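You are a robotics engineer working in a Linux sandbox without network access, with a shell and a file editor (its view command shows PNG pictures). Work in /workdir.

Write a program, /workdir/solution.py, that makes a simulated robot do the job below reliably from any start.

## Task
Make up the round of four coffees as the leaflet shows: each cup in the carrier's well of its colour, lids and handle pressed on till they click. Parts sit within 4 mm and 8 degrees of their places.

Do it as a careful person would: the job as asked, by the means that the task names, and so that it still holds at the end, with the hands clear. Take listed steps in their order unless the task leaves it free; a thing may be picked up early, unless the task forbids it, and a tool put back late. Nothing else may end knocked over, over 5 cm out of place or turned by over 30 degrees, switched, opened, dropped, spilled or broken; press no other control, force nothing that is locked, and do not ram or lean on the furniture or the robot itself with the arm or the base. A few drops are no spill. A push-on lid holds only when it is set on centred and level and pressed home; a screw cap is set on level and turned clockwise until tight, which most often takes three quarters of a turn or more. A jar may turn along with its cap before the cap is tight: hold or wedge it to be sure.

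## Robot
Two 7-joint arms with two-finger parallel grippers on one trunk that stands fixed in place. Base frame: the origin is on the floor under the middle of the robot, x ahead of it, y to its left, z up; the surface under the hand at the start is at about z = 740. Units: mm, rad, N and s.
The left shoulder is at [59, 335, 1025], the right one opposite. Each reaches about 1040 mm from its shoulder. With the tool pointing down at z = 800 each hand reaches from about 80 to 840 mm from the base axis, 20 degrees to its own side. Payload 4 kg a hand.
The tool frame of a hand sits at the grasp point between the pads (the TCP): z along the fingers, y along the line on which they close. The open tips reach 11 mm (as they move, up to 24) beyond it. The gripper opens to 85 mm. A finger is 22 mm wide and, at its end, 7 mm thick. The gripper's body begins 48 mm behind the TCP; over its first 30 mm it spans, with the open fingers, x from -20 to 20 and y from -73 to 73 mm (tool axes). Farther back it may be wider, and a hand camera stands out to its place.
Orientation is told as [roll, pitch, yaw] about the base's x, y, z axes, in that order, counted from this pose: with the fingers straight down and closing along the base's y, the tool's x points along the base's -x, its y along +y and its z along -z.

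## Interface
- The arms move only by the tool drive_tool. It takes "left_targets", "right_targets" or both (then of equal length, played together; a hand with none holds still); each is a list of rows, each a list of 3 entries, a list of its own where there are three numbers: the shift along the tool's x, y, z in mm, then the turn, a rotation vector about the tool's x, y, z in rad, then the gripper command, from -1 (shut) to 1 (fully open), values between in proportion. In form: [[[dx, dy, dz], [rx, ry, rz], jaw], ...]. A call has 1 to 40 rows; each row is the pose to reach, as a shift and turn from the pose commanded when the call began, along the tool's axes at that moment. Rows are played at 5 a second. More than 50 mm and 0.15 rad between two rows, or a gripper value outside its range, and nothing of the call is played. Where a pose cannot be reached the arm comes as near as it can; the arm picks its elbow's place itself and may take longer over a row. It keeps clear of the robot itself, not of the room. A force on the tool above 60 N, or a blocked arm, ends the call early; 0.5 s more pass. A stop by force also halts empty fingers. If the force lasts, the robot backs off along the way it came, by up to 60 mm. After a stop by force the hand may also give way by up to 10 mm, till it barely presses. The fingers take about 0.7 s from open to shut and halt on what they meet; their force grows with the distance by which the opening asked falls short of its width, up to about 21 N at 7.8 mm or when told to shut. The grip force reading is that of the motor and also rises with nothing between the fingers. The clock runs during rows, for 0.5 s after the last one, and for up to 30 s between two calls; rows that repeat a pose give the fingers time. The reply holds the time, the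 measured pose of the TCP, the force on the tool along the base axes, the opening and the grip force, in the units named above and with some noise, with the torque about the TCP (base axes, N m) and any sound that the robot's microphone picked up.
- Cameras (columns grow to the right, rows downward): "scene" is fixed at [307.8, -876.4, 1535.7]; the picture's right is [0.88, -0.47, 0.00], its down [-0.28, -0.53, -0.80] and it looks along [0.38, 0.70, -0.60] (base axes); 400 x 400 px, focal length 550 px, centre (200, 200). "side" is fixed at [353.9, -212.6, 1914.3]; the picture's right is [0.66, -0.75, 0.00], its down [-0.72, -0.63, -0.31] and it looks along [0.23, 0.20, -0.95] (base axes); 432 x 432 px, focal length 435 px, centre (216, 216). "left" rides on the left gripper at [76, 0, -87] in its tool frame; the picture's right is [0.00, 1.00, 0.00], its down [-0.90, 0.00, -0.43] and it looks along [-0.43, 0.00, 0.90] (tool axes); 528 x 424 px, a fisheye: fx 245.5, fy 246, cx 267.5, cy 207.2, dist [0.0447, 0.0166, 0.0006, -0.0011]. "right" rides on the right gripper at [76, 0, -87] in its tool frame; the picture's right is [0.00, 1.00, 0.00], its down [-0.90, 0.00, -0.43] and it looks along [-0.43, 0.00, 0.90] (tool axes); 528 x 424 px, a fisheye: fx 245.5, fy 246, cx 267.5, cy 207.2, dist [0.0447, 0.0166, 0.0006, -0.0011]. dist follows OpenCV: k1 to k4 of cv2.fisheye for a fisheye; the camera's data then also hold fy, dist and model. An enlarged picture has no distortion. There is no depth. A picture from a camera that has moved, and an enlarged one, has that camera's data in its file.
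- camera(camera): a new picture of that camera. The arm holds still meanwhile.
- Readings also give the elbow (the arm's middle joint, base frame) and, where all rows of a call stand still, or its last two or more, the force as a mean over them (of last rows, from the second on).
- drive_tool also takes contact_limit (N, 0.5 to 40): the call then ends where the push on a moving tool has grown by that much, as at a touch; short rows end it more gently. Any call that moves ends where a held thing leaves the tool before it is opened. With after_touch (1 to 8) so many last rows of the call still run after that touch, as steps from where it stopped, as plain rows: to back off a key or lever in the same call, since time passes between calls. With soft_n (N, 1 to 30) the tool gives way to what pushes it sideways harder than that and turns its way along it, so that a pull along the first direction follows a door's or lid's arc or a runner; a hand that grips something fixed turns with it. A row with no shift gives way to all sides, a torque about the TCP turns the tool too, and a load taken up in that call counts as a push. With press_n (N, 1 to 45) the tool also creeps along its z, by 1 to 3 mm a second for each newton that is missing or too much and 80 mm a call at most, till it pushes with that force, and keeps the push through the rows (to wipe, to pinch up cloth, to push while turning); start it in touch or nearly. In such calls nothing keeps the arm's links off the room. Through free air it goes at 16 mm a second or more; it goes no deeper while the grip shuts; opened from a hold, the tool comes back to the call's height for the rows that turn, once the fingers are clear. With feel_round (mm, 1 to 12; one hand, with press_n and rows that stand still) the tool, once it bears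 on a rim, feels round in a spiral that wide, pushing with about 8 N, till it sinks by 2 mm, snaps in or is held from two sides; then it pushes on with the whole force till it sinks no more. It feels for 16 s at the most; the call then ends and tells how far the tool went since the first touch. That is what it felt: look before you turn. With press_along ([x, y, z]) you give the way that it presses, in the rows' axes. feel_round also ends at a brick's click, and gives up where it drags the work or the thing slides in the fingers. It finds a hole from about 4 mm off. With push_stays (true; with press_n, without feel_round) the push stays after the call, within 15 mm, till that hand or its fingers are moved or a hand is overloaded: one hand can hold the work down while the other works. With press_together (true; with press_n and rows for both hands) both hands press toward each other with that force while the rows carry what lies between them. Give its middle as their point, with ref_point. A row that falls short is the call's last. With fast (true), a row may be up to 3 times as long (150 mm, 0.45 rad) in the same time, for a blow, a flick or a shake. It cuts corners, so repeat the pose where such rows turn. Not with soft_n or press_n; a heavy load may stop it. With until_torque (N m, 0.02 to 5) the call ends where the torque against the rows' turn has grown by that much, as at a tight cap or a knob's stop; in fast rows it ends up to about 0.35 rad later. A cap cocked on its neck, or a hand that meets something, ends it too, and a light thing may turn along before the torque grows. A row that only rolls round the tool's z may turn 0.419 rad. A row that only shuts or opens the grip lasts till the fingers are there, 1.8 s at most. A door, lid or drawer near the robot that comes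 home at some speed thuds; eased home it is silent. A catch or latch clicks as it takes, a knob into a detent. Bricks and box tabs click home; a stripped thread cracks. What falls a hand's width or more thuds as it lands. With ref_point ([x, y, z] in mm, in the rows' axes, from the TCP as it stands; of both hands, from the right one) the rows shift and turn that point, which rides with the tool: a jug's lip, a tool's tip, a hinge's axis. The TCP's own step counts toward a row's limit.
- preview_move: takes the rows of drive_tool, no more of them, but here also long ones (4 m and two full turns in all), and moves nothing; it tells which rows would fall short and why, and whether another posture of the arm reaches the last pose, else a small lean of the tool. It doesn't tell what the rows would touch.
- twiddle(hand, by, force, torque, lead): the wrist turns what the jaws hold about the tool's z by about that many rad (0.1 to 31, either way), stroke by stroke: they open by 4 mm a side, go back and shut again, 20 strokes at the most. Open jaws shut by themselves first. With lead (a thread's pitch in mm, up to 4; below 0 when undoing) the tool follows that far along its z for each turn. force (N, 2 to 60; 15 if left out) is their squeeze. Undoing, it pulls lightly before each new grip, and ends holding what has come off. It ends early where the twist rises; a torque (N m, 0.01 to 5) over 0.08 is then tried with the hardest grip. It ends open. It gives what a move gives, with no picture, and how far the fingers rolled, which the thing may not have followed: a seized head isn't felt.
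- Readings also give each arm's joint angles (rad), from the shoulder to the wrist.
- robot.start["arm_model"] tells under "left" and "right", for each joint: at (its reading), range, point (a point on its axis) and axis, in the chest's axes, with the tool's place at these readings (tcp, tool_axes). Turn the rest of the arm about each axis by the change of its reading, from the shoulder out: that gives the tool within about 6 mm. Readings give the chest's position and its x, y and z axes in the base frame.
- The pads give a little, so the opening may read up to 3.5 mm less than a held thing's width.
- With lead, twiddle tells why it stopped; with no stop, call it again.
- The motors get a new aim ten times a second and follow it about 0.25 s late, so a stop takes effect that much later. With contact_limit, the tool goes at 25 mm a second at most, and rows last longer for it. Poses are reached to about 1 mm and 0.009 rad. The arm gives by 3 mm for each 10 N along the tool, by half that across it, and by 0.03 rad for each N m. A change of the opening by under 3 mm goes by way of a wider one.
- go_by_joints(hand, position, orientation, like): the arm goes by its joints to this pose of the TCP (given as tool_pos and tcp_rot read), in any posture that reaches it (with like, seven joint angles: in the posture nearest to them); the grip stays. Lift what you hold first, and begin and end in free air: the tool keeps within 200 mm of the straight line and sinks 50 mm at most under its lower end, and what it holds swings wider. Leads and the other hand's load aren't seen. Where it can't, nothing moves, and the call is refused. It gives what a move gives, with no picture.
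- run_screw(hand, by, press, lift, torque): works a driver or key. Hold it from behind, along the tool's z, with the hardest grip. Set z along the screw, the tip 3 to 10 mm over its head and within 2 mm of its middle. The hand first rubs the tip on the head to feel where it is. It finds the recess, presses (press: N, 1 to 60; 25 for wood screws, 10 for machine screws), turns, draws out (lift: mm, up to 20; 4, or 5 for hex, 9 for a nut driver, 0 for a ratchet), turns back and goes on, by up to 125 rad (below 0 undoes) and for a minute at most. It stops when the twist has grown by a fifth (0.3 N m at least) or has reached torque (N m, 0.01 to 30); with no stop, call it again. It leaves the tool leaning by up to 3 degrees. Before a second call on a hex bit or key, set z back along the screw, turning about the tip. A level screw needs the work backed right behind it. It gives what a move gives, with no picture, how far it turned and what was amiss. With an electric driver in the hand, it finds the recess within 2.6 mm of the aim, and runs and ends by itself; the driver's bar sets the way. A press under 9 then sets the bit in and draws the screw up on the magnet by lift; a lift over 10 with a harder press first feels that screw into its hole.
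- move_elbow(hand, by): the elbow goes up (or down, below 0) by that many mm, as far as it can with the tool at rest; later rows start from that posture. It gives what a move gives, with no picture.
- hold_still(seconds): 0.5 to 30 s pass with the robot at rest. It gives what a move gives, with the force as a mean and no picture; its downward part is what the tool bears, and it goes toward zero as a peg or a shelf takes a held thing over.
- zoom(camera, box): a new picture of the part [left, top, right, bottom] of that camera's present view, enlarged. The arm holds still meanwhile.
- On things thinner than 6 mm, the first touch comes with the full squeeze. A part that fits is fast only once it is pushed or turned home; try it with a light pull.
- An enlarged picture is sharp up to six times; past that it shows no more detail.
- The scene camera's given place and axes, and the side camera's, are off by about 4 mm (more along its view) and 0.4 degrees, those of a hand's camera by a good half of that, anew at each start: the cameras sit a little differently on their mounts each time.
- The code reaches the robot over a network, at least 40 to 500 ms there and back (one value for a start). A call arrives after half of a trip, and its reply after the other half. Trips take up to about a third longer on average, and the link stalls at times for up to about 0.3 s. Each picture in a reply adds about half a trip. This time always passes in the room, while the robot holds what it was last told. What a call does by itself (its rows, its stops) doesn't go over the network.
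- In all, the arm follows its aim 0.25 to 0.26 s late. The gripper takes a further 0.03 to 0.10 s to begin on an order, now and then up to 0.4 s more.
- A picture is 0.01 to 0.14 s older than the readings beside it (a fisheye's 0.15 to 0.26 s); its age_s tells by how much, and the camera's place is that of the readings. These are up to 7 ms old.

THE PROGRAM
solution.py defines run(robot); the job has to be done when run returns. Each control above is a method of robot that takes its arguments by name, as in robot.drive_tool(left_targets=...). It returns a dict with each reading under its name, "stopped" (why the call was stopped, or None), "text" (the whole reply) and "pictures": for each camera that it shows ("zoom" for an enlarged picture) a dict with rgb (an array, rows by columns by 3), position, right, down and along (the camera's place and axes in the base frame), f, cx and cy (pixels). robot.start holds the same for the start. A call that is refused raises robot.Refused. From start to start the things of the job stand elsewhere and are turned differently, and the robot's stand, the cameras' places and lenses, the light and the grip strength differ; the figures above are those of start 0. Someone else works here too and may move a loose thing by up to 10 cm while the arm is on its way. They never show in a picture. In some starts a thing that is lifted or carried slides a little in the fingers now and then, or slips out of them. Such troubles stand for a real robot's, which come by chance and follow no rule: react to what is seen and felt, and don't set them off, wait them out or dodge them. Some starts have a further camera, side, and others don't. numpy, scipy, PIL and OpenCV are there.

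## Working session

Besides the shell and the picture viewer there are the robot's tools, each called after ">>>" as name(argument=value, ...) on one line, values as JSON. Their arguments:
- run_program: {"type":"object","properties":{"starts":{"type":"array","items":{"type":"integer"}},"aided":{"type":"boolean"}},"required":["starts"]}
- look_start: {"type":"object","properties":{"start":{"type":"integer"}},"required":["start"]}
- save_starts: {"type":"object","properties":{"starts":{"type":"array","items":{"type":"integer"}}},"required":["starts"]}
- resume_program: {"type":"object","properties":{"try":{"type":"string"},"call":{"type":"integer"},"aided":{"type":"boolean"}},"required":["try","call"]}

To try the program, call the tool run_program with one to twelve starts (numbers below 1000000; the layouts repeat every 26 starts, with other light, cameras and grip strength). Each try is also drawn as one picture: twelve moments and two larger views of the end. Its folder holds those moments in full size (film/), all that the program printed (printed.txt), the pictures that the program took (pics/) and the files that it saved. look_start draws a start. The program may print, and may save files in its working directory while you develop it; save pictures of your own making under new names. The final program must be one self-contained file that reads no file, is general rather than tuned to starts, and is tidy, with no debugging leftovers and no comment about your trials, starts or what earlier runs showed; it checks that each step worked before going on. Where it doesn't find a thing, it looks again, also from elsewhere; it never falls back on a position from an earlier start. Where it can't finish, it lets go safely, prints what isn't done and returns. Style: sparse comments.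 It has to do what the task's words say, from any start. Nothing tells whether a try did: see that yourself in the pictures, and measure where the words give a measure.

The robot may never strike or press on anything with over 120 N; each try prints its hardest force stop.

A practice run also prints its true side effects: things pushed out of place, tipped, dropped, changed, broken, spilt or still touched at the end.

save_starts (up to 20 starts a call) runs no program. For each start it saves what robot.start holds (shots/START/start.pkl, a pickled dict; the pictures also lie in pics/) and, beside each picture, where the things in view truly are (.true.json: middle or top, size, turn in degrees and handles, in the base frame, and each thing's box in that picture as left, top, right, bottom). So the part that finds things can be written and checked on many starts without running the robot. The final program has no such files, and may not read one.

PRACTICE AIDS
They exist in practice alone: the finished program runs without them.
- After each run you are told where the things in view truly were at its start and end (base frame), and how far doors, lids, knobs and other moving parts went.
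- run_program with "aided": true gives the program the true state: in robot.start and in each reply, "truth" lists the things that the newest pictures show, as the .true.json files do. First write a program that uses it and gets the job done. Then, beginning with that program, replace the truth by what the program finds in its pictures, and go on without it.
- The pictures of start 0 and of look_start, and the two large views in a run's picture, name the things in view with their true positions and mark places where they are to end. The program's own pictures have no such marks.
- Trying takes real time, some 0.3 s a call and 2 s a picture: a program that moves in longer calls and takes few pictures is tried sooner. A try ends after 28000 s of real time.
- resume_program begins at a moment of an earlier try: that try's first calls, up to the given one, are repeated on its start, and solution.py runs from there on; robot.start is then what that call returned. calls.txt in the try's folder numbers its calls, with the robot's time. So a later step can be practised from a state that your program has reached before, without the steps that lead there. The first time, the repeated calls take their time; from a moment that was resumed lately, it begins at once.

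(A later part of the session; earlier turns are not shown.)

```bash
cd /workdir && cat dev/10_core.py dev/22_things.py
```

```text
"""Makes up the coffee round: four cups into their wells, four lids, then the handle.

Lengths are in mm and angles in rad, in the base frame unless a name says otherwise.
"""
from collections import namedtuple
from contextlib import suppress
from itertools import islice

import cv2
import numpy as np
from scipy.optimize import least_squares
from scipy.spatial import ConvexHull
from scipy.spatial.transform import Rotation

UP = np.array([0.0, 0.0, 1.0])
FINGERS_DOWN = np.diag([-1.0, 1.0, -1.0])
SIDE = {'left': 1, 'right': -1}
FULL_OPENING = 85.0

Pose = namedtuple('Pose', 'p R')


class Setback(Exception):
    """A step did not work out; it may be tried again after a new look."""


def turn(vector):
    return Rotation.from_rotvec(vector).as_matrix()


def turn_of(matrix):
    return Rotation.from_matrix(matrix).as_rotvec()


def spin(yaw):
    return turn(np.multiply.outer(yaw, UP))


def wrap(angle, period=2 * np.pi):
    return (angle + period / 2) % period - period / 2


def unit(v):
    return v / np.maximum(np.linalg.norm(v, axis=-1, keepdims=True), 1e-9)


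def aim(yaw, tilt=0.0):
    """Tool axes. A positive tilt takes the camera under the hand, a negative one over it."""
    return spin(yaw) @ turn(np.multiply.outer(tilt, [0.0, -1.0, 0.0])) @ FINGERS_DOWN


def yaw_of(R):
    return np.arctan2(-R[..., 0, 1], R[..., 1, 1])


def shifted(pose, by):
    return Pose(pose.p + by, pose.R)


def backed(tool, by):
    return shifted(tool, -by * tool.R[..., 2])


def upturned(pose):
    return pose.R[2, 2] < -0.7


def compose(a, b):
    return Pose(a.p + (a.R @ b.p[..., None])[..., 0], a.R @ b.R)


def inverse(a):
    return Pose(-a.R.T @ a.p, a.R.T)


def place(pose, points):
    return points @ np.swapaxes(pose.R, -1, -2) + pose.p[..., None, :]


def sweep(a, b, yaw_change=None, least=2):
    """Closely spaced poses from a to b, turning about the vertical by yaw_change."""
    if yaw_change is None:
        yaw_change = wrap(yaw_of(b.R) - yaw_of(a.R))
    rest = turn_of(a.R.T @ spin(-yaw_change) @ b.R)
    count = least + int(max(np.linalg.norm(b.p - a.p) / 8, (abs(yaw_change) + np.linalg.norm(rest)) / 0.05))
    t = np.linspace(0, 1, count)
    return Pose(a.p + np.outer(t, b.p - a.p), spin(t * yaw_change) @ a.R @ turn(np.outer(t, rest)))


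def pick(path, index):
    return Pose(path.p[index], path.R[index])


def paced(path, step, swing=0.125, ramp=2):
    """Poses along a path, one for each row, with a soft start and end."""
    angles = np.linalg.norm(turn_of(np.swapaxes(path.R[:-1], 1, 2) @ path.R[1:]), axis=1)
    lengths = np.linalg.norm(np.diff(path.p, axis=0), axis=1)
    reached = np.concatenate([[0], np.cumsum(np.maximum(lengths / step, angles / swing) + 1e-9)])
    speeds = np.convolve(np.ones(int(np.ceil(reached[-1]))), np.ones(ramp))
    at = np.interp(np.cumsum(speeds) / speeds.sum() * reached[-1], reached, np.arange(len(reached)))
    i = np.minimum(at.astype(int), len(reached) - 2)
    t = (at - i)[:, None]
    return Pose(path.p[i] + t * (path.p[i + 1] - path.p[i]),
                path.R[i] @ turn(t * turn_of(np.swapaxes(path.R[i], 1, 2) @ path.R[i + 1])))


def tip_length(opening):
    """How far the fingertips reach beyond the TCP."""
    return np.sqrt(57.15 ** 2 - (opening / 2 - 5.5) ** 2) - 32.6


def box_corners(xs, ys, zs):
    return np.array([[x, y, z] for x in xs for y in ys for z in zs], float)


def hand_blocks(opening):
    """The fingers and the palm as convex blocks of eight corners, in tool axes."""
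    half, tip = opening / 2, tip_length(opening)
    blocks = [box_corners((-20, 20), (-38, 38), (-80, -48))]
    for s in (-1, 1):
        blocks.append(box_corners((-11, 11), (s * half, s * (half + 7)), (tip - 38, tip)))
        for low, high in (((13.5, half + 7, half + 11, tip - 24), (13.5, half - 2, half + 25, tip - 44)),
                          ((14.0, half + 10, half + 26, tip - 44), (14.0, 38, 72, -78)),
                          ((19.5, half - 3, half + 11, tip - 42), (19.5, 6, 20, -80))):
            blocks.append(np.array([[x * end[0], s * y, end[3]]
                                    for x in (-1, 1) for end in (low, high) for y in end[1:3]]))
    return blocks


class Link:
    """The connection to the robot; keeps the newest readings and counts clicks."""

    def __init__(self, robot):
        self.robot = robot
        self.readings = dict(robot.start)
        self.clicks = 0

    def call(self, control, **arguments):
        try:
            reply = getattr(self.robot, control)(**arguments)
        except self.robot.Refused as refusal:
            raise Setback(f'{control} was refused: {refusal}') from None
        self.readings.update(reply)
        sound = str(reply.get('heard', ''))
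        self.clicks += 'snap' in sound or 'click' in sound
        return reply


class Arm:
    def __init__(self, link, name):
        self.link, self.name, self.side = link, name, SIDE[name]
        model = link.readings['arm_model'][name]
        points = np.array(model['point'])
        self.shoulder = points[1] + link.readings['chest position']
        self.upper_arm = np.linalg.norm(points[3] - points[1])
        self.forearm = np.linalg.norm(points[5] - points[3])
        self.hand_length = np.linalg.norm(model['tcp'] - points[5])
        self.ordered = self.pose
        self.jaw = min(self.opening, FULL_OPENING)
        self.mount_error, self.calibrated = np.zeros(6), False
        self.resting_place = Pose(np.array([470.0, 540.0 * self.side, 1080.0]), aim(np.pi + 0.4 * self.side))
        self.load = self.hold = self.taken_from = None
        self.setbacks = 0

    def reading(self, what):
        return np.array(self.link.readings[f'{self.name}_{what}'], float)

    @property
    def pose(self):
        return Pose(self.reading('tool_pos'),
                    Rotation.from_euler('xyz', self.reading('tcp_rot')).as_matrix() @ FINGERS_DOWN)

    @property
    def opening(self):
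        return float(self.reading('opening'))

    @property
    def lost_load(self):
        return self.load is not None and self.opening < self.load.WIDTH - 8

    def posture(self, poses):
        """With the elbow up: spare reach, joints 5, 6 and 7."""
        x, y, z = np.moveaxis(poses.R, -1, 0)
        span = poses.p - self.hand_length * z - self.shoulder
        d = np.linalg.norm(span, axis=-1, keepdims=True)
        out = span / d
        lift = unit(UP - out * out[..., 2:])
        along = np.clip((self.forearm ** 2 + d ** 2 - self.upper_arm ** 2) / (2 * d * self.forearm), -1, 1)
        forearm = along * out - np.sqrt(1 - along ** 2) * lift
        hinge = np.cross(lift, out)
        spare = np.minimum(self.upper_arm + self.forearm - d[..., 0], d[..., 0] - 290)
        twist = np.arctan2((z * hinge).sum(-1), (z * np.cross(hinge, forearm)).sum(-1))
        bend = np.arccos(np.clip((forearm * z).sum(-1), -1, 1))
        roll = -self.side * np.arctan2((forearm * y).sum(-1), (forearm * x).sum(-1))
        return spare, twist, bend, roll

    def strain(self, poses):
        """A cost for awkward postures, infinite for those out of reach."""
        spare, twist, bend, roll = self.posture(poses)
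        within = (spare > 10) & (bend > 0.3) & (bend < 1.92) & (abs(twist) < 1.9) & (abs(roll) < 2.75)
        cost = sum(np.maximum(excess, 0) ** 2 for excess in (
            (45 - spare) / 35, (0.7 - bend) / 0.35, (bend - 1.7) / 0.25, (abs(twist) - 1.2) / 0.7,
            (abs(roll) - 1.7) / 0.7))
        return np.where(within, cost, np.inf)

    def rows(self, poses):
        start = self.ordered
        shifts, turns = (poses.p - start.p) @ start.R, turn_of(start.R.T @ poses.R)
        for i in range(1, len(turns)):
            other_way = turns[i] - 2 * np.pi * unit(turns[i])
            if np.linalg.norm(other_way - turns[i - 1]) < np.linalg.norm(turns[i] - turns[i - 1]):
                turns[i] = other_way
        jaw = float(np.clip(2 * self.jaw / FULL_OPENING - 1, -1, 1))
        return [[shift.tolist(), vector.tolist(), jaw] for shift, vector in zip(shifts, turns)]

    def can_follow(self, path):
        """Asks the robot itself whether the path is within its reach."""
        marks = np.unique(np.linspace(0, len(path.p) - 1, min(38, len(path.p))).round().astype(int))
        reply = self.link.call('preview_move', **{f'{self.name}_targets': self.rows(pick(path, marks))})
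        return 'fall short' not in reply['text']

    def play(self, poses, **options):
        """Plays one row for each pose. Returns False if a touch ended the move early."""
        while len(poses.p):
            far = np.linalg.norm(turn_of(self.ordered.R.T @ poses.R), axis=1) > 2.9
            count = min(40, np.argmax(far) if far.any() else len(far))
            part, poses = pick(poses, slice(count)), pick(poses, slice(count, None))
            reply = self.link.call('drive_tool', **{f'{self.name}_targets': self.rows(part)}, **options)
            if 'out of reach' in reply['text']:
                self.ordered = self.pose
                raise Setback(f'the {self.name} arm fell short')
            if reply['stopped']:
                self.ordered = self.pose
                return False
            self.ordered = pick(part, -1)
        return True

    def follow(self, path, step=45, ramp=2):
        if not self.play(paced(path, step, ramp=ramp)):
            raise Setback(f'the {self.load.name} slipped out' if self.lost_load else f'the {self.name} arm was stopped')
        if np.linalg.norm(self.pose.p - self.ordered.p) > 4:
            self.ordered = self.pose

    def move(self, pose, step=45):
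        self.follow(sweep(self.ordered, pose), step)

    def rise(self, by, step=25):
        self.move(shifted(self.ordered, by * UP), step)

    def go_by_joints(self, pose, like):
        angles = Rotation.from_matrix(pose.R @ FINGERS_DOWN).as_euler('xyz')
        self.link.call('go_by_joints', hand=self.name, position=pose.p.tolist(), orientation=angles.tolist(), like=like)
        self.ordered = self.pose

    def feel(self, by, limit, step=5):
        """Moves slowly till the push grows by limit. Returns True if it did."""
        path = sweep(self.ordered, shifted(self.ordered, by))
        return not self.play(paced(path, step, ramp=1), contact_limit=limit)

    def set_jaw(self, opening):
        self.jaw = opening
        self.play(pick(sweep(self.ordered, self.ordered), [0, 0, 0]))

    def settle(self, pose, point=np.zeros(3), tolerance=0.5):
        """Corrects the arm's sag and friction till a point on the tool is where pose has it."""
        self.move(pose, 20)
        for _ in range(4):
            now = self.pose
            miss = pose.p + pose.R @ point - now.p - now.R @ point
            lean = turn_of(pose.R @ now.R.T)
            if np.linalg.norm(miss * [1, 1, 0.5]) < tolerance and np.linalg.norm(lean) < 0.012:
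                break
            R = turn(0.8 * lean) @ self.ordered.R
            self.play(Pose((self.ordered.p + 0.8 * miss + (self.ordered.R - R) @ point)[None], R[None]))


YAWS = np.linspace(0, 2 * np.pi, 32, endpoint=False)

Edge = namedtuple('Edge', 'points outward channel profile trust', defaults=[1.0])
Probe = namedtuple('Probe', 'points normals channel')


def circle(radius, z=0.0, count=32, at=(0, 0)):
    angles = np.linspace(0, 2 * np.pi, count, endpoint=False)
    return np.stack([at[0] + radius * np.cos(angles), at[1] + radius * np.sin(angles), np.full(count, z)], 1)


def lathe(*profile, count=32, at=(0, 0)):
    return np.concatenate([circle(radius, z, count, at) for radius, z in profile])


def ring_probe(channel, profile, count, rise, at=(0, 0)):
    """Points round an axis whose surface faces outward, and upward by rise."""
    return Probe(lathe(*profile, count=count, at=at), unit(lathe(*[(1, rise)] * len(profile), count=count)), channel)


def facing_out(points, tangents, centre, eye):
    across = unit(np.cross(tangents, points - eye))
    return across * np.sign(((points - centre) * across).sum(1, keepdims=True))


def ring_edge(radius, z, eye, at=(0, 0)):
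    points, centre = circle(radius, z, 48, at), np.array([*at, z])
    return points, facing_out(points, np.cross(UP, points - centre), centre, eye)


def off_axis(points, eye, z):
    """How far from the axis the eye's rays through the points pass the height z."""
    return np.linalg.norm((points + (eye - points) * (z - points[:, 2:]) / (eye[2] - points[:, 2:]))[:, :2], axis=1)


class Solid:
    """A convex piece of a thing."""

    def __init__(self, points):
        self.points, self.centre = points, points.mean(0)
        self.radius = np.linalg.norm(points - self.centre, axis=1).max()
        self.planes = np.unique(ConvexHull(points).equations.round(4), axis=0)

    def distance(self, points):
        return (points @ self.planes[:, :3].T + self.planes[:, 3]).max(-1)

    def overlaps(self, points, eye, behind=False):
        """Which points it hides from the eye; with behind, also those that it lies behind."""
        start = self.planes[:, :3] @ eye + self.planes[:, 3] + 0.3
        rate = (points - eye) @ self.planes[:, :3].T + 1e-9
        enter = np.where(rate < 0, -start / rate, 0).max(-1)
        leave = np.where(rate > 0, -start / rate, 9 if behind else 1).min(-1)
        return enter < leave

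    def outline(self, eye, spacing=2.5):
        axes = np.linalg.svd((self.centre - eye)[None])[2]
        local = (self.points - eye) @ axes.T
        corners = self.points[cv2.convexHull(np.float32(1000 * local[:, 1:] / local[:, :1]), returnPoints=False)[:, 0]]
        sides = np.roll(corners, -1, axis=0) - corners
        ends = np.cumsum(np.linalg.norm(np.cross(sides, axes[0]), axis=1))
        at = np.interp(np.arange(spacing / 2, ends[-1], spacing), [0, *ends], np.arange(len(ends) + 1))
        side = at.astype(int)
        points = corners[side] + (at - side)[:, None] * sides[side]
        return points, facing_out(points, sides[side], self.centre, eye)


def grip_at(R, edge, corner, width):
    """The tool pose that has an edge of the shut fingertips, given by its x, at corner."""
    return Pose(corner - R @ [edge, 0, tip_length(width)], R)


class Thing:
    """Something on the table. Its shape is given in its own frame, with z along its axis.

    levels: the heights over the table at which its origin may rest; stances: how it may stand there.
    marks: what a picture shows round its origin in any stance; turned_marks: what depends on the stance.
    leeway: how far a fit may shift and turn it; LEAN: how far it may lean, standing on an edge.
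    grips: tool poses in its frame, each with a cost.
    PLAY: how far it usually swings between the pads, leans toward one of them and rolls about its axis.
    Heights over its seat: at ENTRY it meets the seat's rim, under SEATED it is in, and it is lowered to DEPTH,
    or till the push is TOUCH. NUDGES: at how many spots that is tried.
    """
    solids, marks, turned_marks, grips = [], [], [], []
    levels, stances, symmetries, overturns = [0], np.eye(3)[None], np.eye(3)[None], []
    SIDESTEP, LEAST_SUPPORT, LEAN = 55.0, 0.45, 0

    def __init__(self, name, pose=None):
        self.name, self.pose, self.sure = name, pose, False

    @property
    def points(self):
        return np.concatenate([solid.points for solid in self.solids])

    def silhouette(self, eye, solids, spacing=2.5):
        parts = []
        for solid in solids:
            points, outward = solid.outline(eye, spacing)
            free = np.ones(len(points), bool)
            for other in self.solids:
                if other is not solid:
                    free &= ~other.overlaps(points + np.multiply.outer([0, 2], outward), eye, behind=True).any(0)
            parts.append((points[free], outward[free]))
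        return [np.concatenate(part) for part in zip(*parts)]

    def edges(self, eye):
        return [Edge(*self.silhouette(eye, self.solids), 'bright', 'rise')]

    def perches(self, scene):
        """Places off the table where its origin may be."""
        return np.zeros((0, 3))

    def merges_with(self, other):
        """Whether its outline is lost in front of the other thing."""
        return False

    def hides(self, points, eye, behind=False):
        points, eye = (points - self.pose.p) @ self.pose.R, (eye - self.pose.p) @ self.pose.R
        return np.any([solid.overlaps(points, eye, behind) for solid in self.solids], axis=0)

    def distance(self, points, within=40):
        points = (points - self.pose.p) @ self.pose.R
        distances = np.full(points.shape[:-1], float(within))
        for solid in self.solids:
            near = ((points - solid.centre) ** 2).sum(-1) < (solid.radius + within) ** 2
            distances[near] = np.minimum(distances[near], solid.distance(points[near]))
        return distances


class Carrier(Thing):
    """Origin on the table, under the socket; the handle's bar belongs along x."""
    CORNERS = dict(zip(COLOURS, np.array([(-1, 1), (1, 1), (-1, -1), (1, -1)])))
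    WELLS = {colour: 45.8 * corner for colour, corner in CORNERS.items()}
    FLOOR, WELL_TOP, SOCKET_FLOOR = 6.5, 31.0, 10.0
    plate = Solid(np.concatenate([lathe((34.8, 0), (34.8, 6), at=49.2 * corner) for corner in CORNERS.values()]))
    wells = {colour: Solid(lathe((27.8, 6), (27.3, 31), at=at)) for colour, at in WELLS.items()}
    solids = [plate, Solid(lathe((11.3, 6), (11.3, 26))), *wells.values()]
    marks = [[Probe(circle(15, 25, 5), UP, 'dark')], [Probe(circle(66, 25, 23), UP, 'coloured')]]
    turned_marks = [[ring_probe('is ' + colour, [(25.5, 26)], 7, 0.5, at) for colour, at in WELLS.items()],
                    [ring_probe('dark', [(50, 6), (75, 6)], 4, 0.8)],
                    [Probe(np.concatenate(grid(93, (-35, 0, 35), 0) @ spin(np.arange(4) * np.pi / 2)), UP, 'pale')]]
    stances = spin(np.arange(0, 2 * np.pi, 0.13))
    leeway = (6, 6, 3, 0, 0, 0.1)

    def edges(self, eye):
        edges = [Edge(*self.silhouette(eye, [self.plate]), 'grey', 'rise')]
        for colour, well in self.wells.items():
            edges.append(Edge(*well.outline(eye), colour, 'fall'))
            edges.append(Edge(*ring_edge(22.4, self.WELL_TOP, eye, self.WELLS[colour]), 'bright', 'rise'))
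        return edges


class Cup(Thing):
    """Origin in the middle of the rim."""
    HEIGHT, WIDTH, OPENING, RELEASE, LEAN = 54.0, 51.0, 76.0, 66.0, 0.08
    ENTRY, SEATED, DEPTH, TOUCH, NUDGES = 24.5, 13.0, -4.0, 2.5, 1
    PLAY = (0, 0.03, 0)
    solids = [Solid(lathe((18.2, -52), (26, -1)))]
    levels, symmetries = [54, 71], spin(YAWS)
    leeway = (6, 6, 8, 0, 0, 0)
    # High on the pads the rim is held securely; the fingertips then land on the well just before the cup does.
    grips = [(Pose(12 * aim(0, -tilt)[:, 2], aim(0, -tilt)), 1.5 * tilt) for tilt in (0, 0.15, 0.3, 0.45, 0.6, 0.75)]

    def __init__(self, colour, pose=None):
        super().__init__(f'{colour} cup', pose)
        self.colour = colour
        self.marks = [[ring_probe('is ' + colour, [(21.5, -25)], 6, -0.3)],
                      [ring_probe('is ' + colour, [(23, -10), (18, -42)], 9, -0.3)],
                      [Probe(circle(14, 0, 6), UP, 'plain')], [Probe(circle(50, -25, 8), UP, 'plain')]]

    def edges(self, eye):
        points, outward = self.solids[0].outline(eye)
        wall = (points[:, 2] < -6) & (off_axis(points, eye, 0) > 28)
        coffee, ashore = ring_edge(21.5, -21.6, eye)
        through_mouth = off_axis(coffee, eye, 0) < 22.5
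        near, onto_near = ring_edge(24.25, -1, eye)
        far, onto_far = ring_edge(24.5, 0, eye)
        over_coffee, over_wall = off_axis(near, eye, -21.6) < 20, off_axis(far, eye, -10) > 25.5
        return [Edge(*ring_edge(25.9, -0.5, eye), 'grey', 'ridge', 0.4),
                Edge(near[over_coffee], onto_near[over_coffee], 'grey', 'rise', 1.3),
                Edge(far[over_wall], onto_far[over_wall], 'grey', 'rise'),
                Edge(points[wall], outward[wall], self.colour, 'fall'),
                Edge(coffee[through_mouth], ashore[through_mouth], 'grey', 'rise', 0.4)]

    def perches(self, scene):
        if not scene.carrier.pose:
            return super().perches(scene)
        return scene.well(self) + grid((-4, 0, 4), (-4, 0, 4), 0)


class Lid(Thing):
    """Origin in its middle. One that has fallen may lie upside down."""
    WIDTH, OPENING, RELEASE, LEAST_SUPPORT, OVER_RIM = 57.0, 73.0, 70.0, 0.62, 1.8
    ENTRY, SEATED, DEPTH, TOUCH, NUDGES = 6.0, 4.0, -6.0, 2.5, 5
    PLAY = (0, 0, 0)
    solids = [Solid(lathe((28.1, -7.8), (28.25, 0.2))), Solid(lathe((25.4, 0.2), (24.45, 7.8)))]
    marks = [[Probe(circle(10, 2, 3), UP, 'dark')], [Probe(circle(23, 0, 10), UP, 'dark')],
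             [ring_probe('pale', [(38, -7.8)], 14, 0.8)]]
    levels, symmetries, overturns = [7.8], spin(YAWS), [np.diag([-1.0, 1.0, -1.0])]
    leeway = (6, 6, 5, 0, 0, 0)
    grips = [(grip_at(aim(0, -tilt), -11, np.array([11 - 6 * ramp(tilt, 0, 0.45), 0, -7]), 57), 3 * tilt)
             for tilt in (0, 0.15, 0.3, 0.45, 0.6, 0.75)]

    def edges(self, eye):
        def far_arc(radius, z, profile):
            points, outward = ring_edge(radius, z, eye)
            far = (unit(points * [1, 1, 0]) * unit(eye - points)).sum(1) < -0.2
            return Edge(points[far], outward[far], 'grey', profile)

        return [*super().edges(eye), far_arc(19.3, 7.8, 'rise') if eye[2] > 0 else far_arc(26.3, -1, 'fall')]

    def perches(self, scene):
        rims = [cup.pose.p for cup in scene.riders if isinstance(cup, Cup)]
        return np.reshape(rims, (-1, 3)) + self.OVER_RIM * UP

    def merges_with(self, other):
        return isinstance(other, (Lid, Handle))


class Handle(Thing):
    """Origin at the pin's tip; the bar lies along x. Lying on the table, y points up."""
    WIDTH, OPENING, RELEASE, BAR_OPENING, LEAST_SUPPORT, SIDESTEP = 16.0, 36.0, 30.0, 44.0, 0.62, 0
    ENTRY, SEATED, DEPTH, TOUCH, NUDGES = 16.0, 10.0, 2.0, 4.0, 11
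    PLAY = (0.04, 0, 0.08)
    LYING, FACE = turn([np.pi / 2, 0, 0]), np.array([0.0, 1.0, 0.0])
    solids = [Solid(lathe((5, 0), (6, 1.5), (6, 16))), Solid(lathe((8, 16), (8, 105))),
              Solid(np.concatenate([box_corners((-38 + a, 38 - a), (-8 + b, 8 - b), (105 + c, 121 - c))
                                    for a, b, c in ((0, 3, 3), (3, 0, 3), (3, 3, 0), (1.2, 1.2, 1.2))]))]
    marks = [[Probe(grid(0, 0, 0), FACE, 'dark')], [Probe(circle(17, -4, 8) @ LYING, FACE, 'pale')]]
    turned_marks = [[Probe(grid(0, 0, (20, 50, 80, 110)), FACE, 'dark')],
                    [Probe(grid((-32, -16, 16, 32), 0, 111), FACE, 'dark')],
                    [Probe(np.concatenate([grid((-19, 19), -4, (5, 35, 65, 88)), grid(0, -4, 130)]), FACE, 'pale')]]
    levels = [8]
    stances = spin(np.arange(0, 2 * np.pi, 0.07)) @ LYING
    leeway = (6, 6, 1.5, 0, 0, 0.08)
    grips = [(grip_at(turn([-np.pi / 2, 0, 0]) @ aim(np.pi / 2, tilt), 11, np.array([0, -6.8, 77]), 16), cost)
             for tilt, cost in ((0.45, 0), (0.56, 0), (0.66, 0.3))]
    bar_grips = [(Pose(113 * UP - 15 * aim(yaw, tilt)[:, 2], aim(yaw, tilt)), 3 * abs(tilt))
                 for yaw in (0, np.pi) for tilt in (-0.4, -0.2, 0, 0.2, 0.4)]

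    def edges(self, eye):
        return [Edge(*self.silhouette(eye, self.solids[:1], 1.0), 'bright', 'rise'),
                Edge(*self.silhouette(eye, self.solids[1:]), 'bright', 'rise')]

    def merges_with(self, other):
        return isinstance(other, Lid)


class Leaflet(Thing):
    """Origin in the middle of its lower edge; it leans back along x. Known by its two lowest drawings."""
    SHEET = turn([0, 0.57, 0]).T
    FACE = np.array([-1.0, 0.0, 0.0]) @ SHEET
    solids = [Solid(np.concatenate([grid((-6, 195), (-212, 212), (0, 8)), grid((148, 195), (-212, 212), 268)]))]
    marks = [[Probe(grid(0, (-115, -90), (33, 57)) @ SHEET, FACE, 'dark')],
             [Probe(grid(0, (-30, 30), (25, 60)) @ SHEET, FACE, 'pale')]]
    turned_marks = [[Probe(grid(0, (-125, -79), (22, 68)) @ SHEET, FACE, 'dark')],
                    [Probe(grid(0, (-150, -54, 0, 45, 165), (20, 45, 70)) @ SHEET, FACE, 'pale'),
                     Probe(grid(0, (-120, -85), (3, 100)) @ SHEET, FACE, 'pale')],
                    [Probe(np.array([[0, 103, 68], [0, 128, 48], [0, 78, 50], [0, 100, 40]]) @ SHEET, FACE, 'dark')]]
    stances = spin(np.arange(-0.4, 0.41, 0.04))
```

```bash
cd /workdir && cat dev/26_search.py dev/90_debug.py dev/data.py tmp/p2.py; cat tr.sh; cat runs/052_start24/printed.txt | tail -30; ls runs/052_start24
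```

```text
TABLE_TOP = np.arange(300, 1060, 5), np.arange(-620, 620, 5)


def rate(probes, poses, views):
    """The share of the probes' points that look as they should, for each pose."""
    total, weight = 0.3 * 0.03, 0.03
    for probe in probes:
        points = place(poses, probe.points)
        normals = np.atleast_2d(probe.normals) @ np.swapaxes(poses.R, -1, -2)
        for view in views:
            rays = view.camera.p - points
            distances = np.sqrt((rays * rays).sum(-1))
            pixels = view.project(points)
            weights = ramp((rays * normals).sum(-1) / distances, 0, 0.25) * view.sees(pixels)
            weights *= np.minimum(view.data['f'] / distances, 0.8) / len(probes)
            total = total + (weights * view.read(view.channels[probe.channel], pixels)).mean(-1)
            weight = weight + weights.mean(-1)
    return total / weight


def merit(result):
    return result.support * (result.count >= 35)


def candidates(thing, spots, views, count):
    """The likeliest poses of a thing, well apart, with their scores."""
    turns = len(thing.stances)
    poses, scores = Pose(spots, np.tile(thing.stances[turns // 2], (len(spots), 1, 1))), np.ones(len(spots))
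    for stage, probes in enumerate(thing.marks + thing.turned_marks):
        if stage == len(thing.marks):
            best = np.argsort(-scores)[:40000 // turns]
            poses = Pose(np.repeat(poses.p[best], turns, 0), np.tile(thing.stances, (len(best), 1, 1)))
            scores = np.repeat(np.sqrt(scores[best]), turns)
        if len(scores):
            scores = scores * rate(probes, poses, views)
            keep = scores > max(0.25 * scores.max(), 0.32 * 0.4 ** stage)
            poses, scores = pick(poses, keep), scores[keep]
    found = []
    while len(found) < count and scores.any():
        best = scores.argmax()
        found.append((pick(poses, best), scores[best]))
        scores = scores * (np.linalg.norm(poses.p - poses.p[best], axis=1) > 16)
    return found


class Scene:
    """What is known about the things on the table."""

    def __init__(self):
        self.table = NOMINAL_TABLE
        self.carrier, self.leaflet, self.handle = Carrier('carrier'), Leaflet('leaflet'), Handle('handle')
        self.cups, self.lids = [Cup(colour) for colour in COLOURS], [Lid('lid') for _ in COLOURS]
        self.things = [self.carrier, self.leaflet, *self.cups, *self.lids, self.handle]
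        self.riders, self.views = [], []

    def others(self, *things):
        return [other for other in self.things if other.pose and other not in things]

    def put(self, thing, pose):
        """Notes a new pose; what stands on the carrier goes along with it."""
        if thing is self.carrier:
            for rider in self.riders:
                rider.pose = compose(pose, compose(inverse(thing.pose), rider.pose))
        thing.pose = pose

    def rests(self, thing, pose):
        """The heights at which a thing's origin may be at that place."""
        perches = thing.perches(self)
        near = perches[np.linalg.norm(perches - pose.p, axis=1) < 18]
        return near[:1, 2] if len(near) else self.table + np.array(thing.levels)

    def locate(self, thing, view, reach):
        """The best fit near a thing's pose. It keeps to the known heights unless the view clearly tells otherwise."""
        others, level = self.others(thing), np.multiply(thing.leeway, [1, 1, 0, 1, 1, 1])

        def resting(pose, height, reach):
            ray = pose.p - view.camera.p
            return fit(thing, shifted(pose, (height - pose.p[2]) * ray / ray[2]), [view], level, reach, others)

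        guess = Pose(thing.pose.p, np.eye(3)) if thing.LEAN else thing.pose
        free = fit(thing, guess, [view], thing.leeway, reach, others)
        results = [resting(free.pose, height, 3) for height in self.rests(thing, free.pose)]
        if merit(max(results, key=merit)) < 0.7:
            results += [resting(guess, height, reach) for height in self.rests(thing, guess)]
        for R in thing.overturns if thing not in self.riders else ():
            pose = Pose(free.pose.p, free.pose.R @ R)
            other_way = resting(pose, self.rests(thing, pose)[0], 6)
            if merit(other_way) > max(map(merit, [*results, free])) + 0.1 * upturned(pose):
                results, free = [other_way], other_way
        doubt = 0.02 * np.linalg.norm(thing.pose.p - view.camera.p) ** 2 / 200 ** 2
        best = max(results, key=lambda result: merit(result) - doubt * (abs(result.pose.p[2] - thing.pose.p[2]) > 8))
        lift = free.pose.p[2] - best.pose.p[2]
        if abs(lift) < 0.04 * np.linalg.norm(free.pose.p - view.camera.p):
            best = best._replace(support=max(merit(best), merit(free)))
        elif 0 < lift < 35 and merit(free) > max(merit(best) + 0.2, 0.65):
            best = free
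        if thing.LEAN and merit(best) < 0.68:
            leaning = fit(thing, best.pose, [view], (6, 6, 1, thing.LEAN, thing.LEAN, 0), 6, others)
            if merit(leaning) > max(merit(best) + 0.13, 0.6):
                best = leaning
        return best

    def measure(self, thing, view, reach=6):
        """Refines the pose from one view. Tells whether the thing was there."""
        best = self.locate(thing, view, reach)
        if merit(best) < thing.LEAST_SUPPORT:
            return False
        self.put(thing, best.pose)
        thing.sure = True
        return True

    def exposure(self, thing, view):
        """How well a view shows the thing where it is taken to be, in pixels a mm."""
        points = place(thing.pose, thing.points[::5])
        seen = view.sees(view.project(points))
        for other in self.others(thing, *(self.riders if thing is self.carrier else ())):
            seen &= ~other.hides(points, view.camera.p)
        return seen.mean() ** 2 * view.data['f'] / np.linalg.norm(thing.pose.p - view.camera.p)

    def find_leaflet(self, views):
        """The leaflet is only kept clear of, so a rough place from a single view will do."""
        spots = grid(*TABLE_TOP, self.table)
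        found = [candidate for view in views for candidate in candidates(self.leaflet, spots, [view], 1)]
        pose, score = max(found, key=lambda candidate: candidate[1], default=(None, 0))
        if score > 0.68:
            self.leaflet.pose = pose
        return score > 0.68

    def find(self, thing, views, near=None):
        """Searches the whole table, or round near. Tells whether the thing was found."""
        if thing is self.leaflet:
            thing.sure = self.find_leaflet(views)
            return thing.sure
        area = TABLE_TOP if near is None else np.add.outer(near[:2], np.arange(-140, 141, 4))
        spots = grid(*area, self.table + np.array(thing.levels))
        for other in self.others(thing, *(self.riders if thing is self.carrier else ())):
            if isinstance(other, (Carrier, Leaflet, type(thing))):
                height = other.pose.p[2] - 3 * isinstance(other, Cup)
                spots = spots[other.distance(spots * [1, 1, 0] + height * UP) > 8]
        if isinstance(thing, Cup):
            spots = np.concatenate([spots, thing.perches(self)])
        before, reach = thing.pose, 13 if thing is self.handle else 8
        for pose, _ in candidates(thing, spots, views, 6):
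            self.put(thing, pose)
            clearest = sorted(views, key=lambda view: -self.exposure(thing, view))[:2]
            if any(self.exposure(thing, view) > 0.25 and self.measure(thing, view, reach) for view in clearest):
                return True
        if before:
            self.put(thing, before)
        thing.pose, thing.sure = before, False
        return False

    def track(self, thing, view):
        """Finds a thing where it was, or near there."""
        return self.measure(thing, view) or self.measure(thing, view, 13) or self.find(thing, [view], thing.pose.p)

    def well(self, cup):
        """Where the cup's origin belongs."""
        return self.carrier.pose.p + self.carrier.pose.R @ [*Carrier.WELLS[cup.colour], Carrier.FLOOR + Cup.HEIGHT]

    def measure_seated(self, view):
        """Cups have a little play in their wells."""
        for cup in (rider for rider in self.riders if isinstance(rider, Cup)):
            guess = Pose(self.well(cup), np.eye(3))
            result = fit(cup, guess, [view], (1.5, 1.5, 0, 0, 0, 0), 2.5, self.others(cup))
            if result.count > 60 and result.support > 0.55 and np.linalg.norm(result.pose.p - guess.p) < 2.5:
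                cup.pose = result.pose

    def measure_load(self, arm, view):
        """Measures how the load lies in the fingers; it may have slid or turned between the pads."""
        thing, tool = arm.load, arm.pose
        pose, others = compose(tool, arm.hold), self.others(thing)
        x, y, z = tool.R.T
        shifts = np.pad([4 * x, 0.6 * y, 4 * z], ((0, 0), (0, 3)))
        turns = np.array([[*np.cross(y, pose.p - tool.p - 15 * z), *y],
                          [0, 0, 0, *np.cross(y, pose.R[:, 2])], [0, 0, 0, *pose.R[:, 2]]])
        slides = (0, -1.7, 1.7)

        def refit(play, starts):
            freedoms = np.vstack([shifts, np.c_[list(play)] * turns])
            return max((fit(thing, moved(pose, start @ freedoms[[0, 2, 3]]), [view], freedoms, 5, others)
                        for start in starts), key=lambda result: merit(result) * result.count ** 0.3)

        def credit(result):
            """A glossy lid looks smaller before a dark ground, as if it had slid along the line of sight."""
            in_depth = abs(unit(result.pose.p - pose.p) @ unit(pose.p - view.camera.p)) > 0.9
            return 0 if isinstance(thing, Lid) and in_depth and result.support < 0.93 else merit(result)

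        # The freer a fit is, the more clearly it has to be the better one.
        best = Fit(pose, support(match(thing, pose, view, 1.5, others), pose), 0)
        near = refit(thing.PLAY, grid(0, 0, 0))
        if credit(near) > max(0.55, min(best.support + 0.12, 0.8)):
            best = near
        for play, starts, least, gain in ((thing.PLAY, grid(slides, slides, 0), 0.7, 0.15),
                                          (np.maximum(thing.PLAY, (0.1, 0.05, 0)), grid(*[slides] * 3), 0.8, 0.3)):
            if best.support < 0.68 and credit(far := refit(play, starts)) > max(least, best.support + gain):
                best = far
        thing.pose, arm.hold = best.pose, compose(inverse(tool), best.pose)
        return best

    def carrier_stayed(self, view):
        """Whether what the view shows of the carrier and its riders is still in place."""
        matches = [match(thing, thing.pose, view, 2.5, self.others(thing)) for thing in (self.carrier, *self.riders)]
        return sum(found.trust @ (found.weights - 0.72) for found in matches) > 0


# ---- practice only ----
import pickle, time, traceback
_L = open('trace.txt', 'w'); _LOG = []; _T0 = time.process_time(); _J = []; _N = [0]
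def _say(*a):
    print(f'[{_N[0]} {_J[0].link.readings.get("clock", 0):.0f}s]', *a, file=_L, flush=True)
def _f(v, d=1): return '(' + ' '.join(f'{x:.{d}f}' for x in np.atleast_1d(v)) + ')'
def _centre(t):
    z = {Cup: -27, Lid: 0, Handle: 60.5, Carrier: 15.5}[type(t)]
    return t.pose.p + z * t.pose.R[:, 2]
def _err(t):
    if not t.pose or isinstance(t, Leaflet): return ''
    key = {Cup: t.name.split()[0] + ' espresso cup', Lid: 'espresso lid', Handle: 'carrier handle', Carrier: 'cup carrier'}[type(t)]
    c = [o for o in _J[0].link.readings.get('truth') or [] if o['name'] == key]
    s = f'{t.name} {_f(_centre(t))} tilt {np.degrees(np.arccos(np.clip(t.pose.R[2, 2], -1, 1))):.1f}'
    if isinstance(t, Carrier): s += f' yaw {np.degrees(yaw_of(t.pose.R)):.1f}'
    if not c: return s
    o = min(c, key=lambda o: np.linalg.norm(o['centre'] - _centre(t)))
    e = _centre(t) - o['centre']
    return s + f' ERR {_f(e)}{"!!" if np.linalg.norm(e[:2]) > 2 else ""} true tilt {o["tilt"]} yaw {o["yaw"]}'
_call = Link.call
def _c(self, control, **a):
    r = _call(self, control, **a); _N[0] += 1
    if r.get('stopped') or r.get('heard'):
        arm = _J[0].active or _J[0].arms[0]
        _say('   ', control, 'stopped:', str(r.get('stopped'))[:110], 'heard:', r.get('heard'), _f(arm.pose.p), 'F', _f(arm.reading('ft_force')), 'open', arm.opening)
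    if control == 'preview_move' and 'fall short' in r['text']: _say('    preview:', r['text'][r['text'].find('(row'):][:200].replace('\n', ' '))
    if control == 'camera':
        j = _J[0]
        _LOG.append(dict(cam=a['camera'], pic=r['pictures'][a['camera']], truth=r.get('truth'), tag=str(_N[0]),
                         state={k: v for k, v in self.readings.items() if k not in ('pictures', 'arm_model', 'truth', 'text')},
                         poses=[t.pose and tuple(t.pose) for t in j.scene.things], table=j.scene.table,
                         riders=[j.scene.things.index(t) for t in j.scene.riders],
                         arms={x.name: (x.mount_error, x.load and j.scene.things.index(x.load), x.hold and tuple(x.hold)) for x in j.arms}))
        _say(f'  pic {len(_LOG) - 1}', a['camera'])
    return r
Link.call = _c
_fit = fit; _FITS = []
def fit(*a, **k):
    r = _fit(*a, **k); _FITS.append(r); return r
_cal = calibrate; _CAL = []
def calibrate(*a):
    _CAL.append(_cal(*a)); return _CAL[-1]
def _wrap(cls, name, after=None, before=None):
    g = getattr(cls, name)
    def w(self, *a, **k):
        if before: before(self, *a, **k)
        r = g(self, *a, **k)
        if after: after(self, r, *a, **k)
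        return r
    setattr(cls, name, w)
def _sup(): b = max(_FITS[1:], key=merit); return f'sup {b.support:.2f}/{b.count}'
_wrap(Scene, 'measure', lambda s, r, t, *a: _say('      measure', r, _sup(), _err(t)), lambda *a: _FITS.clear())
_wrap(Scene, 'carrier_stayed', lambda s, r, v: _say('      stayed', r))
_wrap(Scene, 'measure_seated', lambda s, r, v: [_say('      seated', _err(c), 'off well', _f(c.pose.p - s.well(c))) for c in s.riders if isinstance(c, Cup)])
_wrap(Scene, 'find', lambda s, r, t, *a: _say('      find', t.name, r, _f(t.pose.p) if r else ''))
_wrap(Scene, 'measure_load', lambda s, r, arm, v: _say('      hold', f'sup {r.support:.2f}/{r.count}', _f(arm.hold.p), 'open', arm.opening, _err(arm.load)))
_wrap(Handler, 'tune_camera', lambda s, r, arm: _say('  tuned', f'sup {_CAL[-1].support:.2f}', arm.name, _f(arm.mount_error[:3]), _f(arm.mount_error[3:], 4), 'table', _f(s.scene.table), _err(s.scene.carrier)))
_wrap(Handler, 'travel', lambda s, r, arm, g: _say('  at', arm.name, _f(g.p, 0), 'yaw', _f(np.degrees(yaw_of(g.R)), 0), 'tilt', _f(np.degrees(np.arccos(min(1, -g.R[2, 2]))), 0), 'j', _f(arm.reading('joint angles'), 1)))
_wrap(Handler, 'insert', lambda s, r, arm, tool: _say('  inserted', _f(arm.pose.p - tool.p)))
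_wrap(Handler, 'unwind', lambda s, r, arm: _say('  unwound', arm.name, _f(arm.reading('joint angles'), 1)))
_wrap(Handler, 'press', lambda s, r, arm, *a: _say('  pressed', r, _f(arm.pose.p), 'F', _f(arm.reading('ft_force'))))
_wrap(Arm, 'set_jaw', lambda s, r, o: _say('  jaw', o, '->', s.opening, 'grip', s.reading('grip_force'), _f(s.pose.p), 'F', _f(s.reading('ft_force'))))
for _n in ('serve', 'cover', 'stand_handle', 'lock_handle', 'put_back', 'withdraw', 'hand_over'):
    _wrap(Job, _n, before=lambda s, *a, _n=_n: _say('==', _n, *[getattr(x, 'name', '') for x in a], f'cpu {time.process_time() - _T0:.0f}'))
_wrap(Job, '__init__', before=lambda s, r: _J.append(s))
_si = Setback.__init__
def _sinit(self, *a): _say('  SETBACK', *a); _si(self, *a)
Setback.__init__ = _sinit
_run = run
def run(robot):
    try:
        _run(robot)
    except Exception:
        _say(traceback.format_exc()); raise
    finally:
        _say('end', f'cpu {time.process_time() - _T0:.0f}')
        for l in _LOG: l['pic'] = dict(l['pic'], rgb=np.asarray(l['pic']['rgb'], np.uint8))
        pickle.dump(_LOG, open('log.pkl', 'wb'))
import sys,pickle,glob,json,types,os
import numpy as np
sys.path[:0]=['/workdir','/workdir/dev']
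from mont import mont
src=''.join(open(f).read() for f in sorted(glob.glob('/workdir/dev/[1-4][0-9]_*.py')))
open('/workdir/tmp/sol_mod.py','w').write(src); sys.path.insert(0,'/workdir/tmp')
import sol_mod as S
from sol_mod import *
np.set_printoptions(precision=2,suppress=True,linewidth=170)
AM=pickle.load(open('/workdir/shots/0/start.pkl','rb'))['arm_model']
class Rec:
    "a recorded picture set"
    def __init__(s,log):
        s.log=log; s.link=types.SimpleNamespace(readings=dict(log[0]['state'],arm_model=AM))
        s.arms={h:Arm(s.link,h) for h in SIDE}; s.white={}
    def view(s,i):
        l=s.log[i]; s.link.readings.update(l['state'])
        zoom=l['cam'] in SIDE and l['pic'].get('model')!='fisheye'
        v=View(l['pic'],s.arms.get(l['cam']),s.white.get(l['cam']) if zoom else None)
        s.white[l['cam']]=v.white; v.tag=l['tag']; v.cam=l['cam']; v.truth=l.get('truth'); return v
def load(path):
    d=pickle.load(open(path,'rb')); r=Rec(d[1] if isinstance(d,tuple) else d); r.old=int(path.split('runs/')[1][:3])<35; return r
def shot(i):
    st=pickle.load(open(f'/workdir/shots/{i}/start.pkl','rb'))
    return Rec([dict(cam=c,pic=p,tag='start',state={k:v for k,v in st.items() if k not in('pictures','arm_model')},truth=json.load(open(f'/workdir/shots/{i}/pics/000_{c}.true.json'))['things']) for c,p in st['pictures'].items()])
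def truth(r):
    T={}
    for l in r.log:
        for t in l['truth'] or []: T[(t['name'],tuple(t['centre']))]=t
    return list(T.values())
COLL=sorted(glob.glob('/workdir/runs/00[89]_*/log.pkl'))
def show(v,scale=1):
    im=v.rgb.astype(np.uint8).copy(); e=cv2.morphologyEx(v.blocked,cv2.MORPH_GRADIENT,np.ones((2,2)))>0; im[e]=(255,0,255)
    return cv2.resize(im[...,::-1],None,fx=scale,fy=scale,interpolation=cv2.INTER_CUBIC)
def things_of(T):
    out=[]
    for t in T:
        c=np.array(t['centre'],float); z0,z1=t['foot_top_z']; y=np.radians(t['yaw']); n=t['name']
        if n=='cup carrier': out.append(Carrier('carrier',Pose(np.array([*c[:2],z0]),spin(y))))
        elif 'espresso cup' in n: out.append(Cup(n.split()[0],Pose(np.array([*c[:2],c[2]+27]),np.eye(3))))
        elif 'lid' in n: out.append(Lid('lid',Pose(c,np.eye(3) if t['tilt']<90 else Lid.overturns[0])))
        elif 'handle' in n:
            R=spin(y)@turn([np.pi/2,0,0]) if t['tilt']>45 else spin(y)
            out.append(Handle('handle',Pose(c-60.5*R[:,2],R)))
    return out
def draw(v,thing,pose,others=(),size=400,half=None):
    c=v.project(pose.p+pose.R@np.mean([s.centre for s in thing.solids],0)); f=match(thing,pose,v,1.5,others)
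    px=v.project(place(pose,f.points))
    h=half or (np.abs(px-c).max()*1.3 if len(px) else 50); k=size/2/h
    im=cv2.warpAffine(v.rgb.astype(np.uint8),np.array([[k,0,size/2-c[0]*k],[0,k,size/2-c[1]*k]]),(size,size),flags=cv2.INTER_CUBIC)[...,::-1].copy()
    e=misses(f,pose)
    for p,w,m in zip(px,f.weights,e):
        cv2.circle(im,tuple((((p-c)*k+size/2)*8).round().astype(int)),9,(0,255,0) if w>.5 and abs(m)<2.5 else (255,0,255),-1,cv2.LINE_AA,3)
    return im
def replay(r,i):
    "scene, arm and view as they were at picture i"
    l=r.log[i]; sc=Scene(); sc.table=l['table']
    for t,p in zip(sc.things,l['poses']): t.pose=p and Pose(*p); t.sure=bool(p)
    if r.old:
        for t in sc.lids: t.pose=t.pose and compose(t.pose,Pose(7.8*UP,np.eye(3)))
    sc.riders=[sc.things[k] for k in l['riders']]
    for n,(me,ld,hd) in l['arms'].items():
        a=r.arms[n]; a.mount_error=me; a.load=None if ld is None else sc.things[ld]; a.hold=hd and Pose(*hd)
        if r.old and isinstance(a.load,Lid): a.hold=compose(a.hold,Pose(7.8*UP,np.eye(3)))
    v=r.view(i); a=r.arms.get(l['cam'])
    if a and a.load: a.load.pose=compose(a.pose,a.hold)
    return sc,a,v
def run_(n): return load(sorted(glob.glob(f'/workdir/runs/{n}*/log.pkl'))[-1])
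def label(im,s): cv2.putText(im,s,(4,16),0,.5,(0,0,0),3); cv2.putText(im,s,(4,16),0,.5,(255,255,255),1); return im
# planner feasibility on the seen layouts, with things moved at random
from data import *
import time,re
rng=np.random.default_rng(int(sys.argv[1])); MOVE=float(sys.argv[2]); CAR=float(sys.argv[3]); bad=0; tot=0
runs={}
for p in sorted(glob.glob('/workdir/runs/01[5-9]_*/log.pkl')): runs[int(p.split('start')[1].split('/')[0])%26]=p.split('/')[-2]
for lay,name in sorted(runs.items()):
    r=run_(name); first=next(i for i,l in enumerate(r.log) if all(np.any(x[0]) for x in l['arms'].values()))
    sc,a,v=replay(r,first); pl=Planner(sc); arms=list(r.arms.values()); sc.views=[]
    def shove(t,d):
        old=t.pose
        for k in range(30):
            an=rng.uniform(0,7); sc.put(t,shifted(old,rng.uniform(.4,1)*d*np.array([np.cos(an),np.sin(an),0])))
            if min(o.distance(place(t.pose,t.points)).min() for o in sc.others(t,*sc.riders*(t is sc.carrier)))>10 and t.pose.p[0]>400: return
        sc.put(t,old)
    out=[]; act=arms[0]; t0=time.time()
    if CAR: shove(sc.carrier,CAR)
    def go(t,seat):
        global act,bad,tot
        tot+=1
        if MOVE: shove(t,MOVE)
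        try:
            a,g=pl.choose_grip(arms,t,seat,act); act=a; tool=compose(t.pose,g); a.load,a.hold=t,inverse(g); a.ordered=tool; k=pl.choose_seat(a,seat); a.load=None
            out.append(f"{a.name[0]}{np.degrees(np.arccos(min(1,-tool.R[2,2]))):.0f}")
        except Setback as e: out.append(f'FAIL{t.pose.p[:2].round()}'); bad+=1; k=0
        t.pose=pick(seat.poses,k); sc.riders.append(t); return k
    if not all(t.pose for t in sc.things): print(lay,'missing',[t.name for t in sc.things if not t.pose]); continue
    for c in sc.cups: go(c,cup_seat(sc,c))
    out.append('|'); cups=list(sc.cups)
    for l in sorted(sc.lids,key=lambda l:-np.linalg.norm(l.pose.p)): cups.pop(go(l,lid_seat(cups))//32)
    out.append('|'); go(sc.handle,handle_seat(sc))
    try: pl.choose_bar_grip(arms,act)
    except Setback: out.append('BARFAIL'); bad+=1
    if 'FAIL' in ''.join(out) or not (MOVE or CAR): print(lay,sc.carrier.pose.p[:2].round(),*out,f'{time.time()-t0:.0f}s',flush=True)
print('bad',bad,'of',tot)
# usage: tr.sh RUN from to  (call numbers)
awk -v a=${2:-0} -v b=${3:-99999} '{n=substr($1,2)+0} n>=a && n<=b' /workdir/runs/$1/trace.txt | sed -e 's/the force on the tool changed by as much as was asked.*heard/touch heard/' -e 's/  */ /g' -e 's/ true tilt/ tt/' -e 's/stopped: stopped in row/row/' -e 's/heard: None//' -e 's/drive_tool//' | cut -c1-${W:-150}
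Trying again: no grip brings the handle to its place.
Trying again: no grip brings the handle to its place.
Trying again: no grip brings the handle to its place.
Trying again: no grip brings the handle to its place.
Trying again: no grip brings the handle to its place.
Trying again: no grip brings the handle to its place.
Trying again: no grip brings the handle to its place.
Trying again: no grip brings the handle to its place.
Giving up: no grip brings the handle to its place.
Not done: the handle is not pressed home.
calls.txt
film
film.png
log.pkl
pics
printed.txt
solution.py
trace.txt
```

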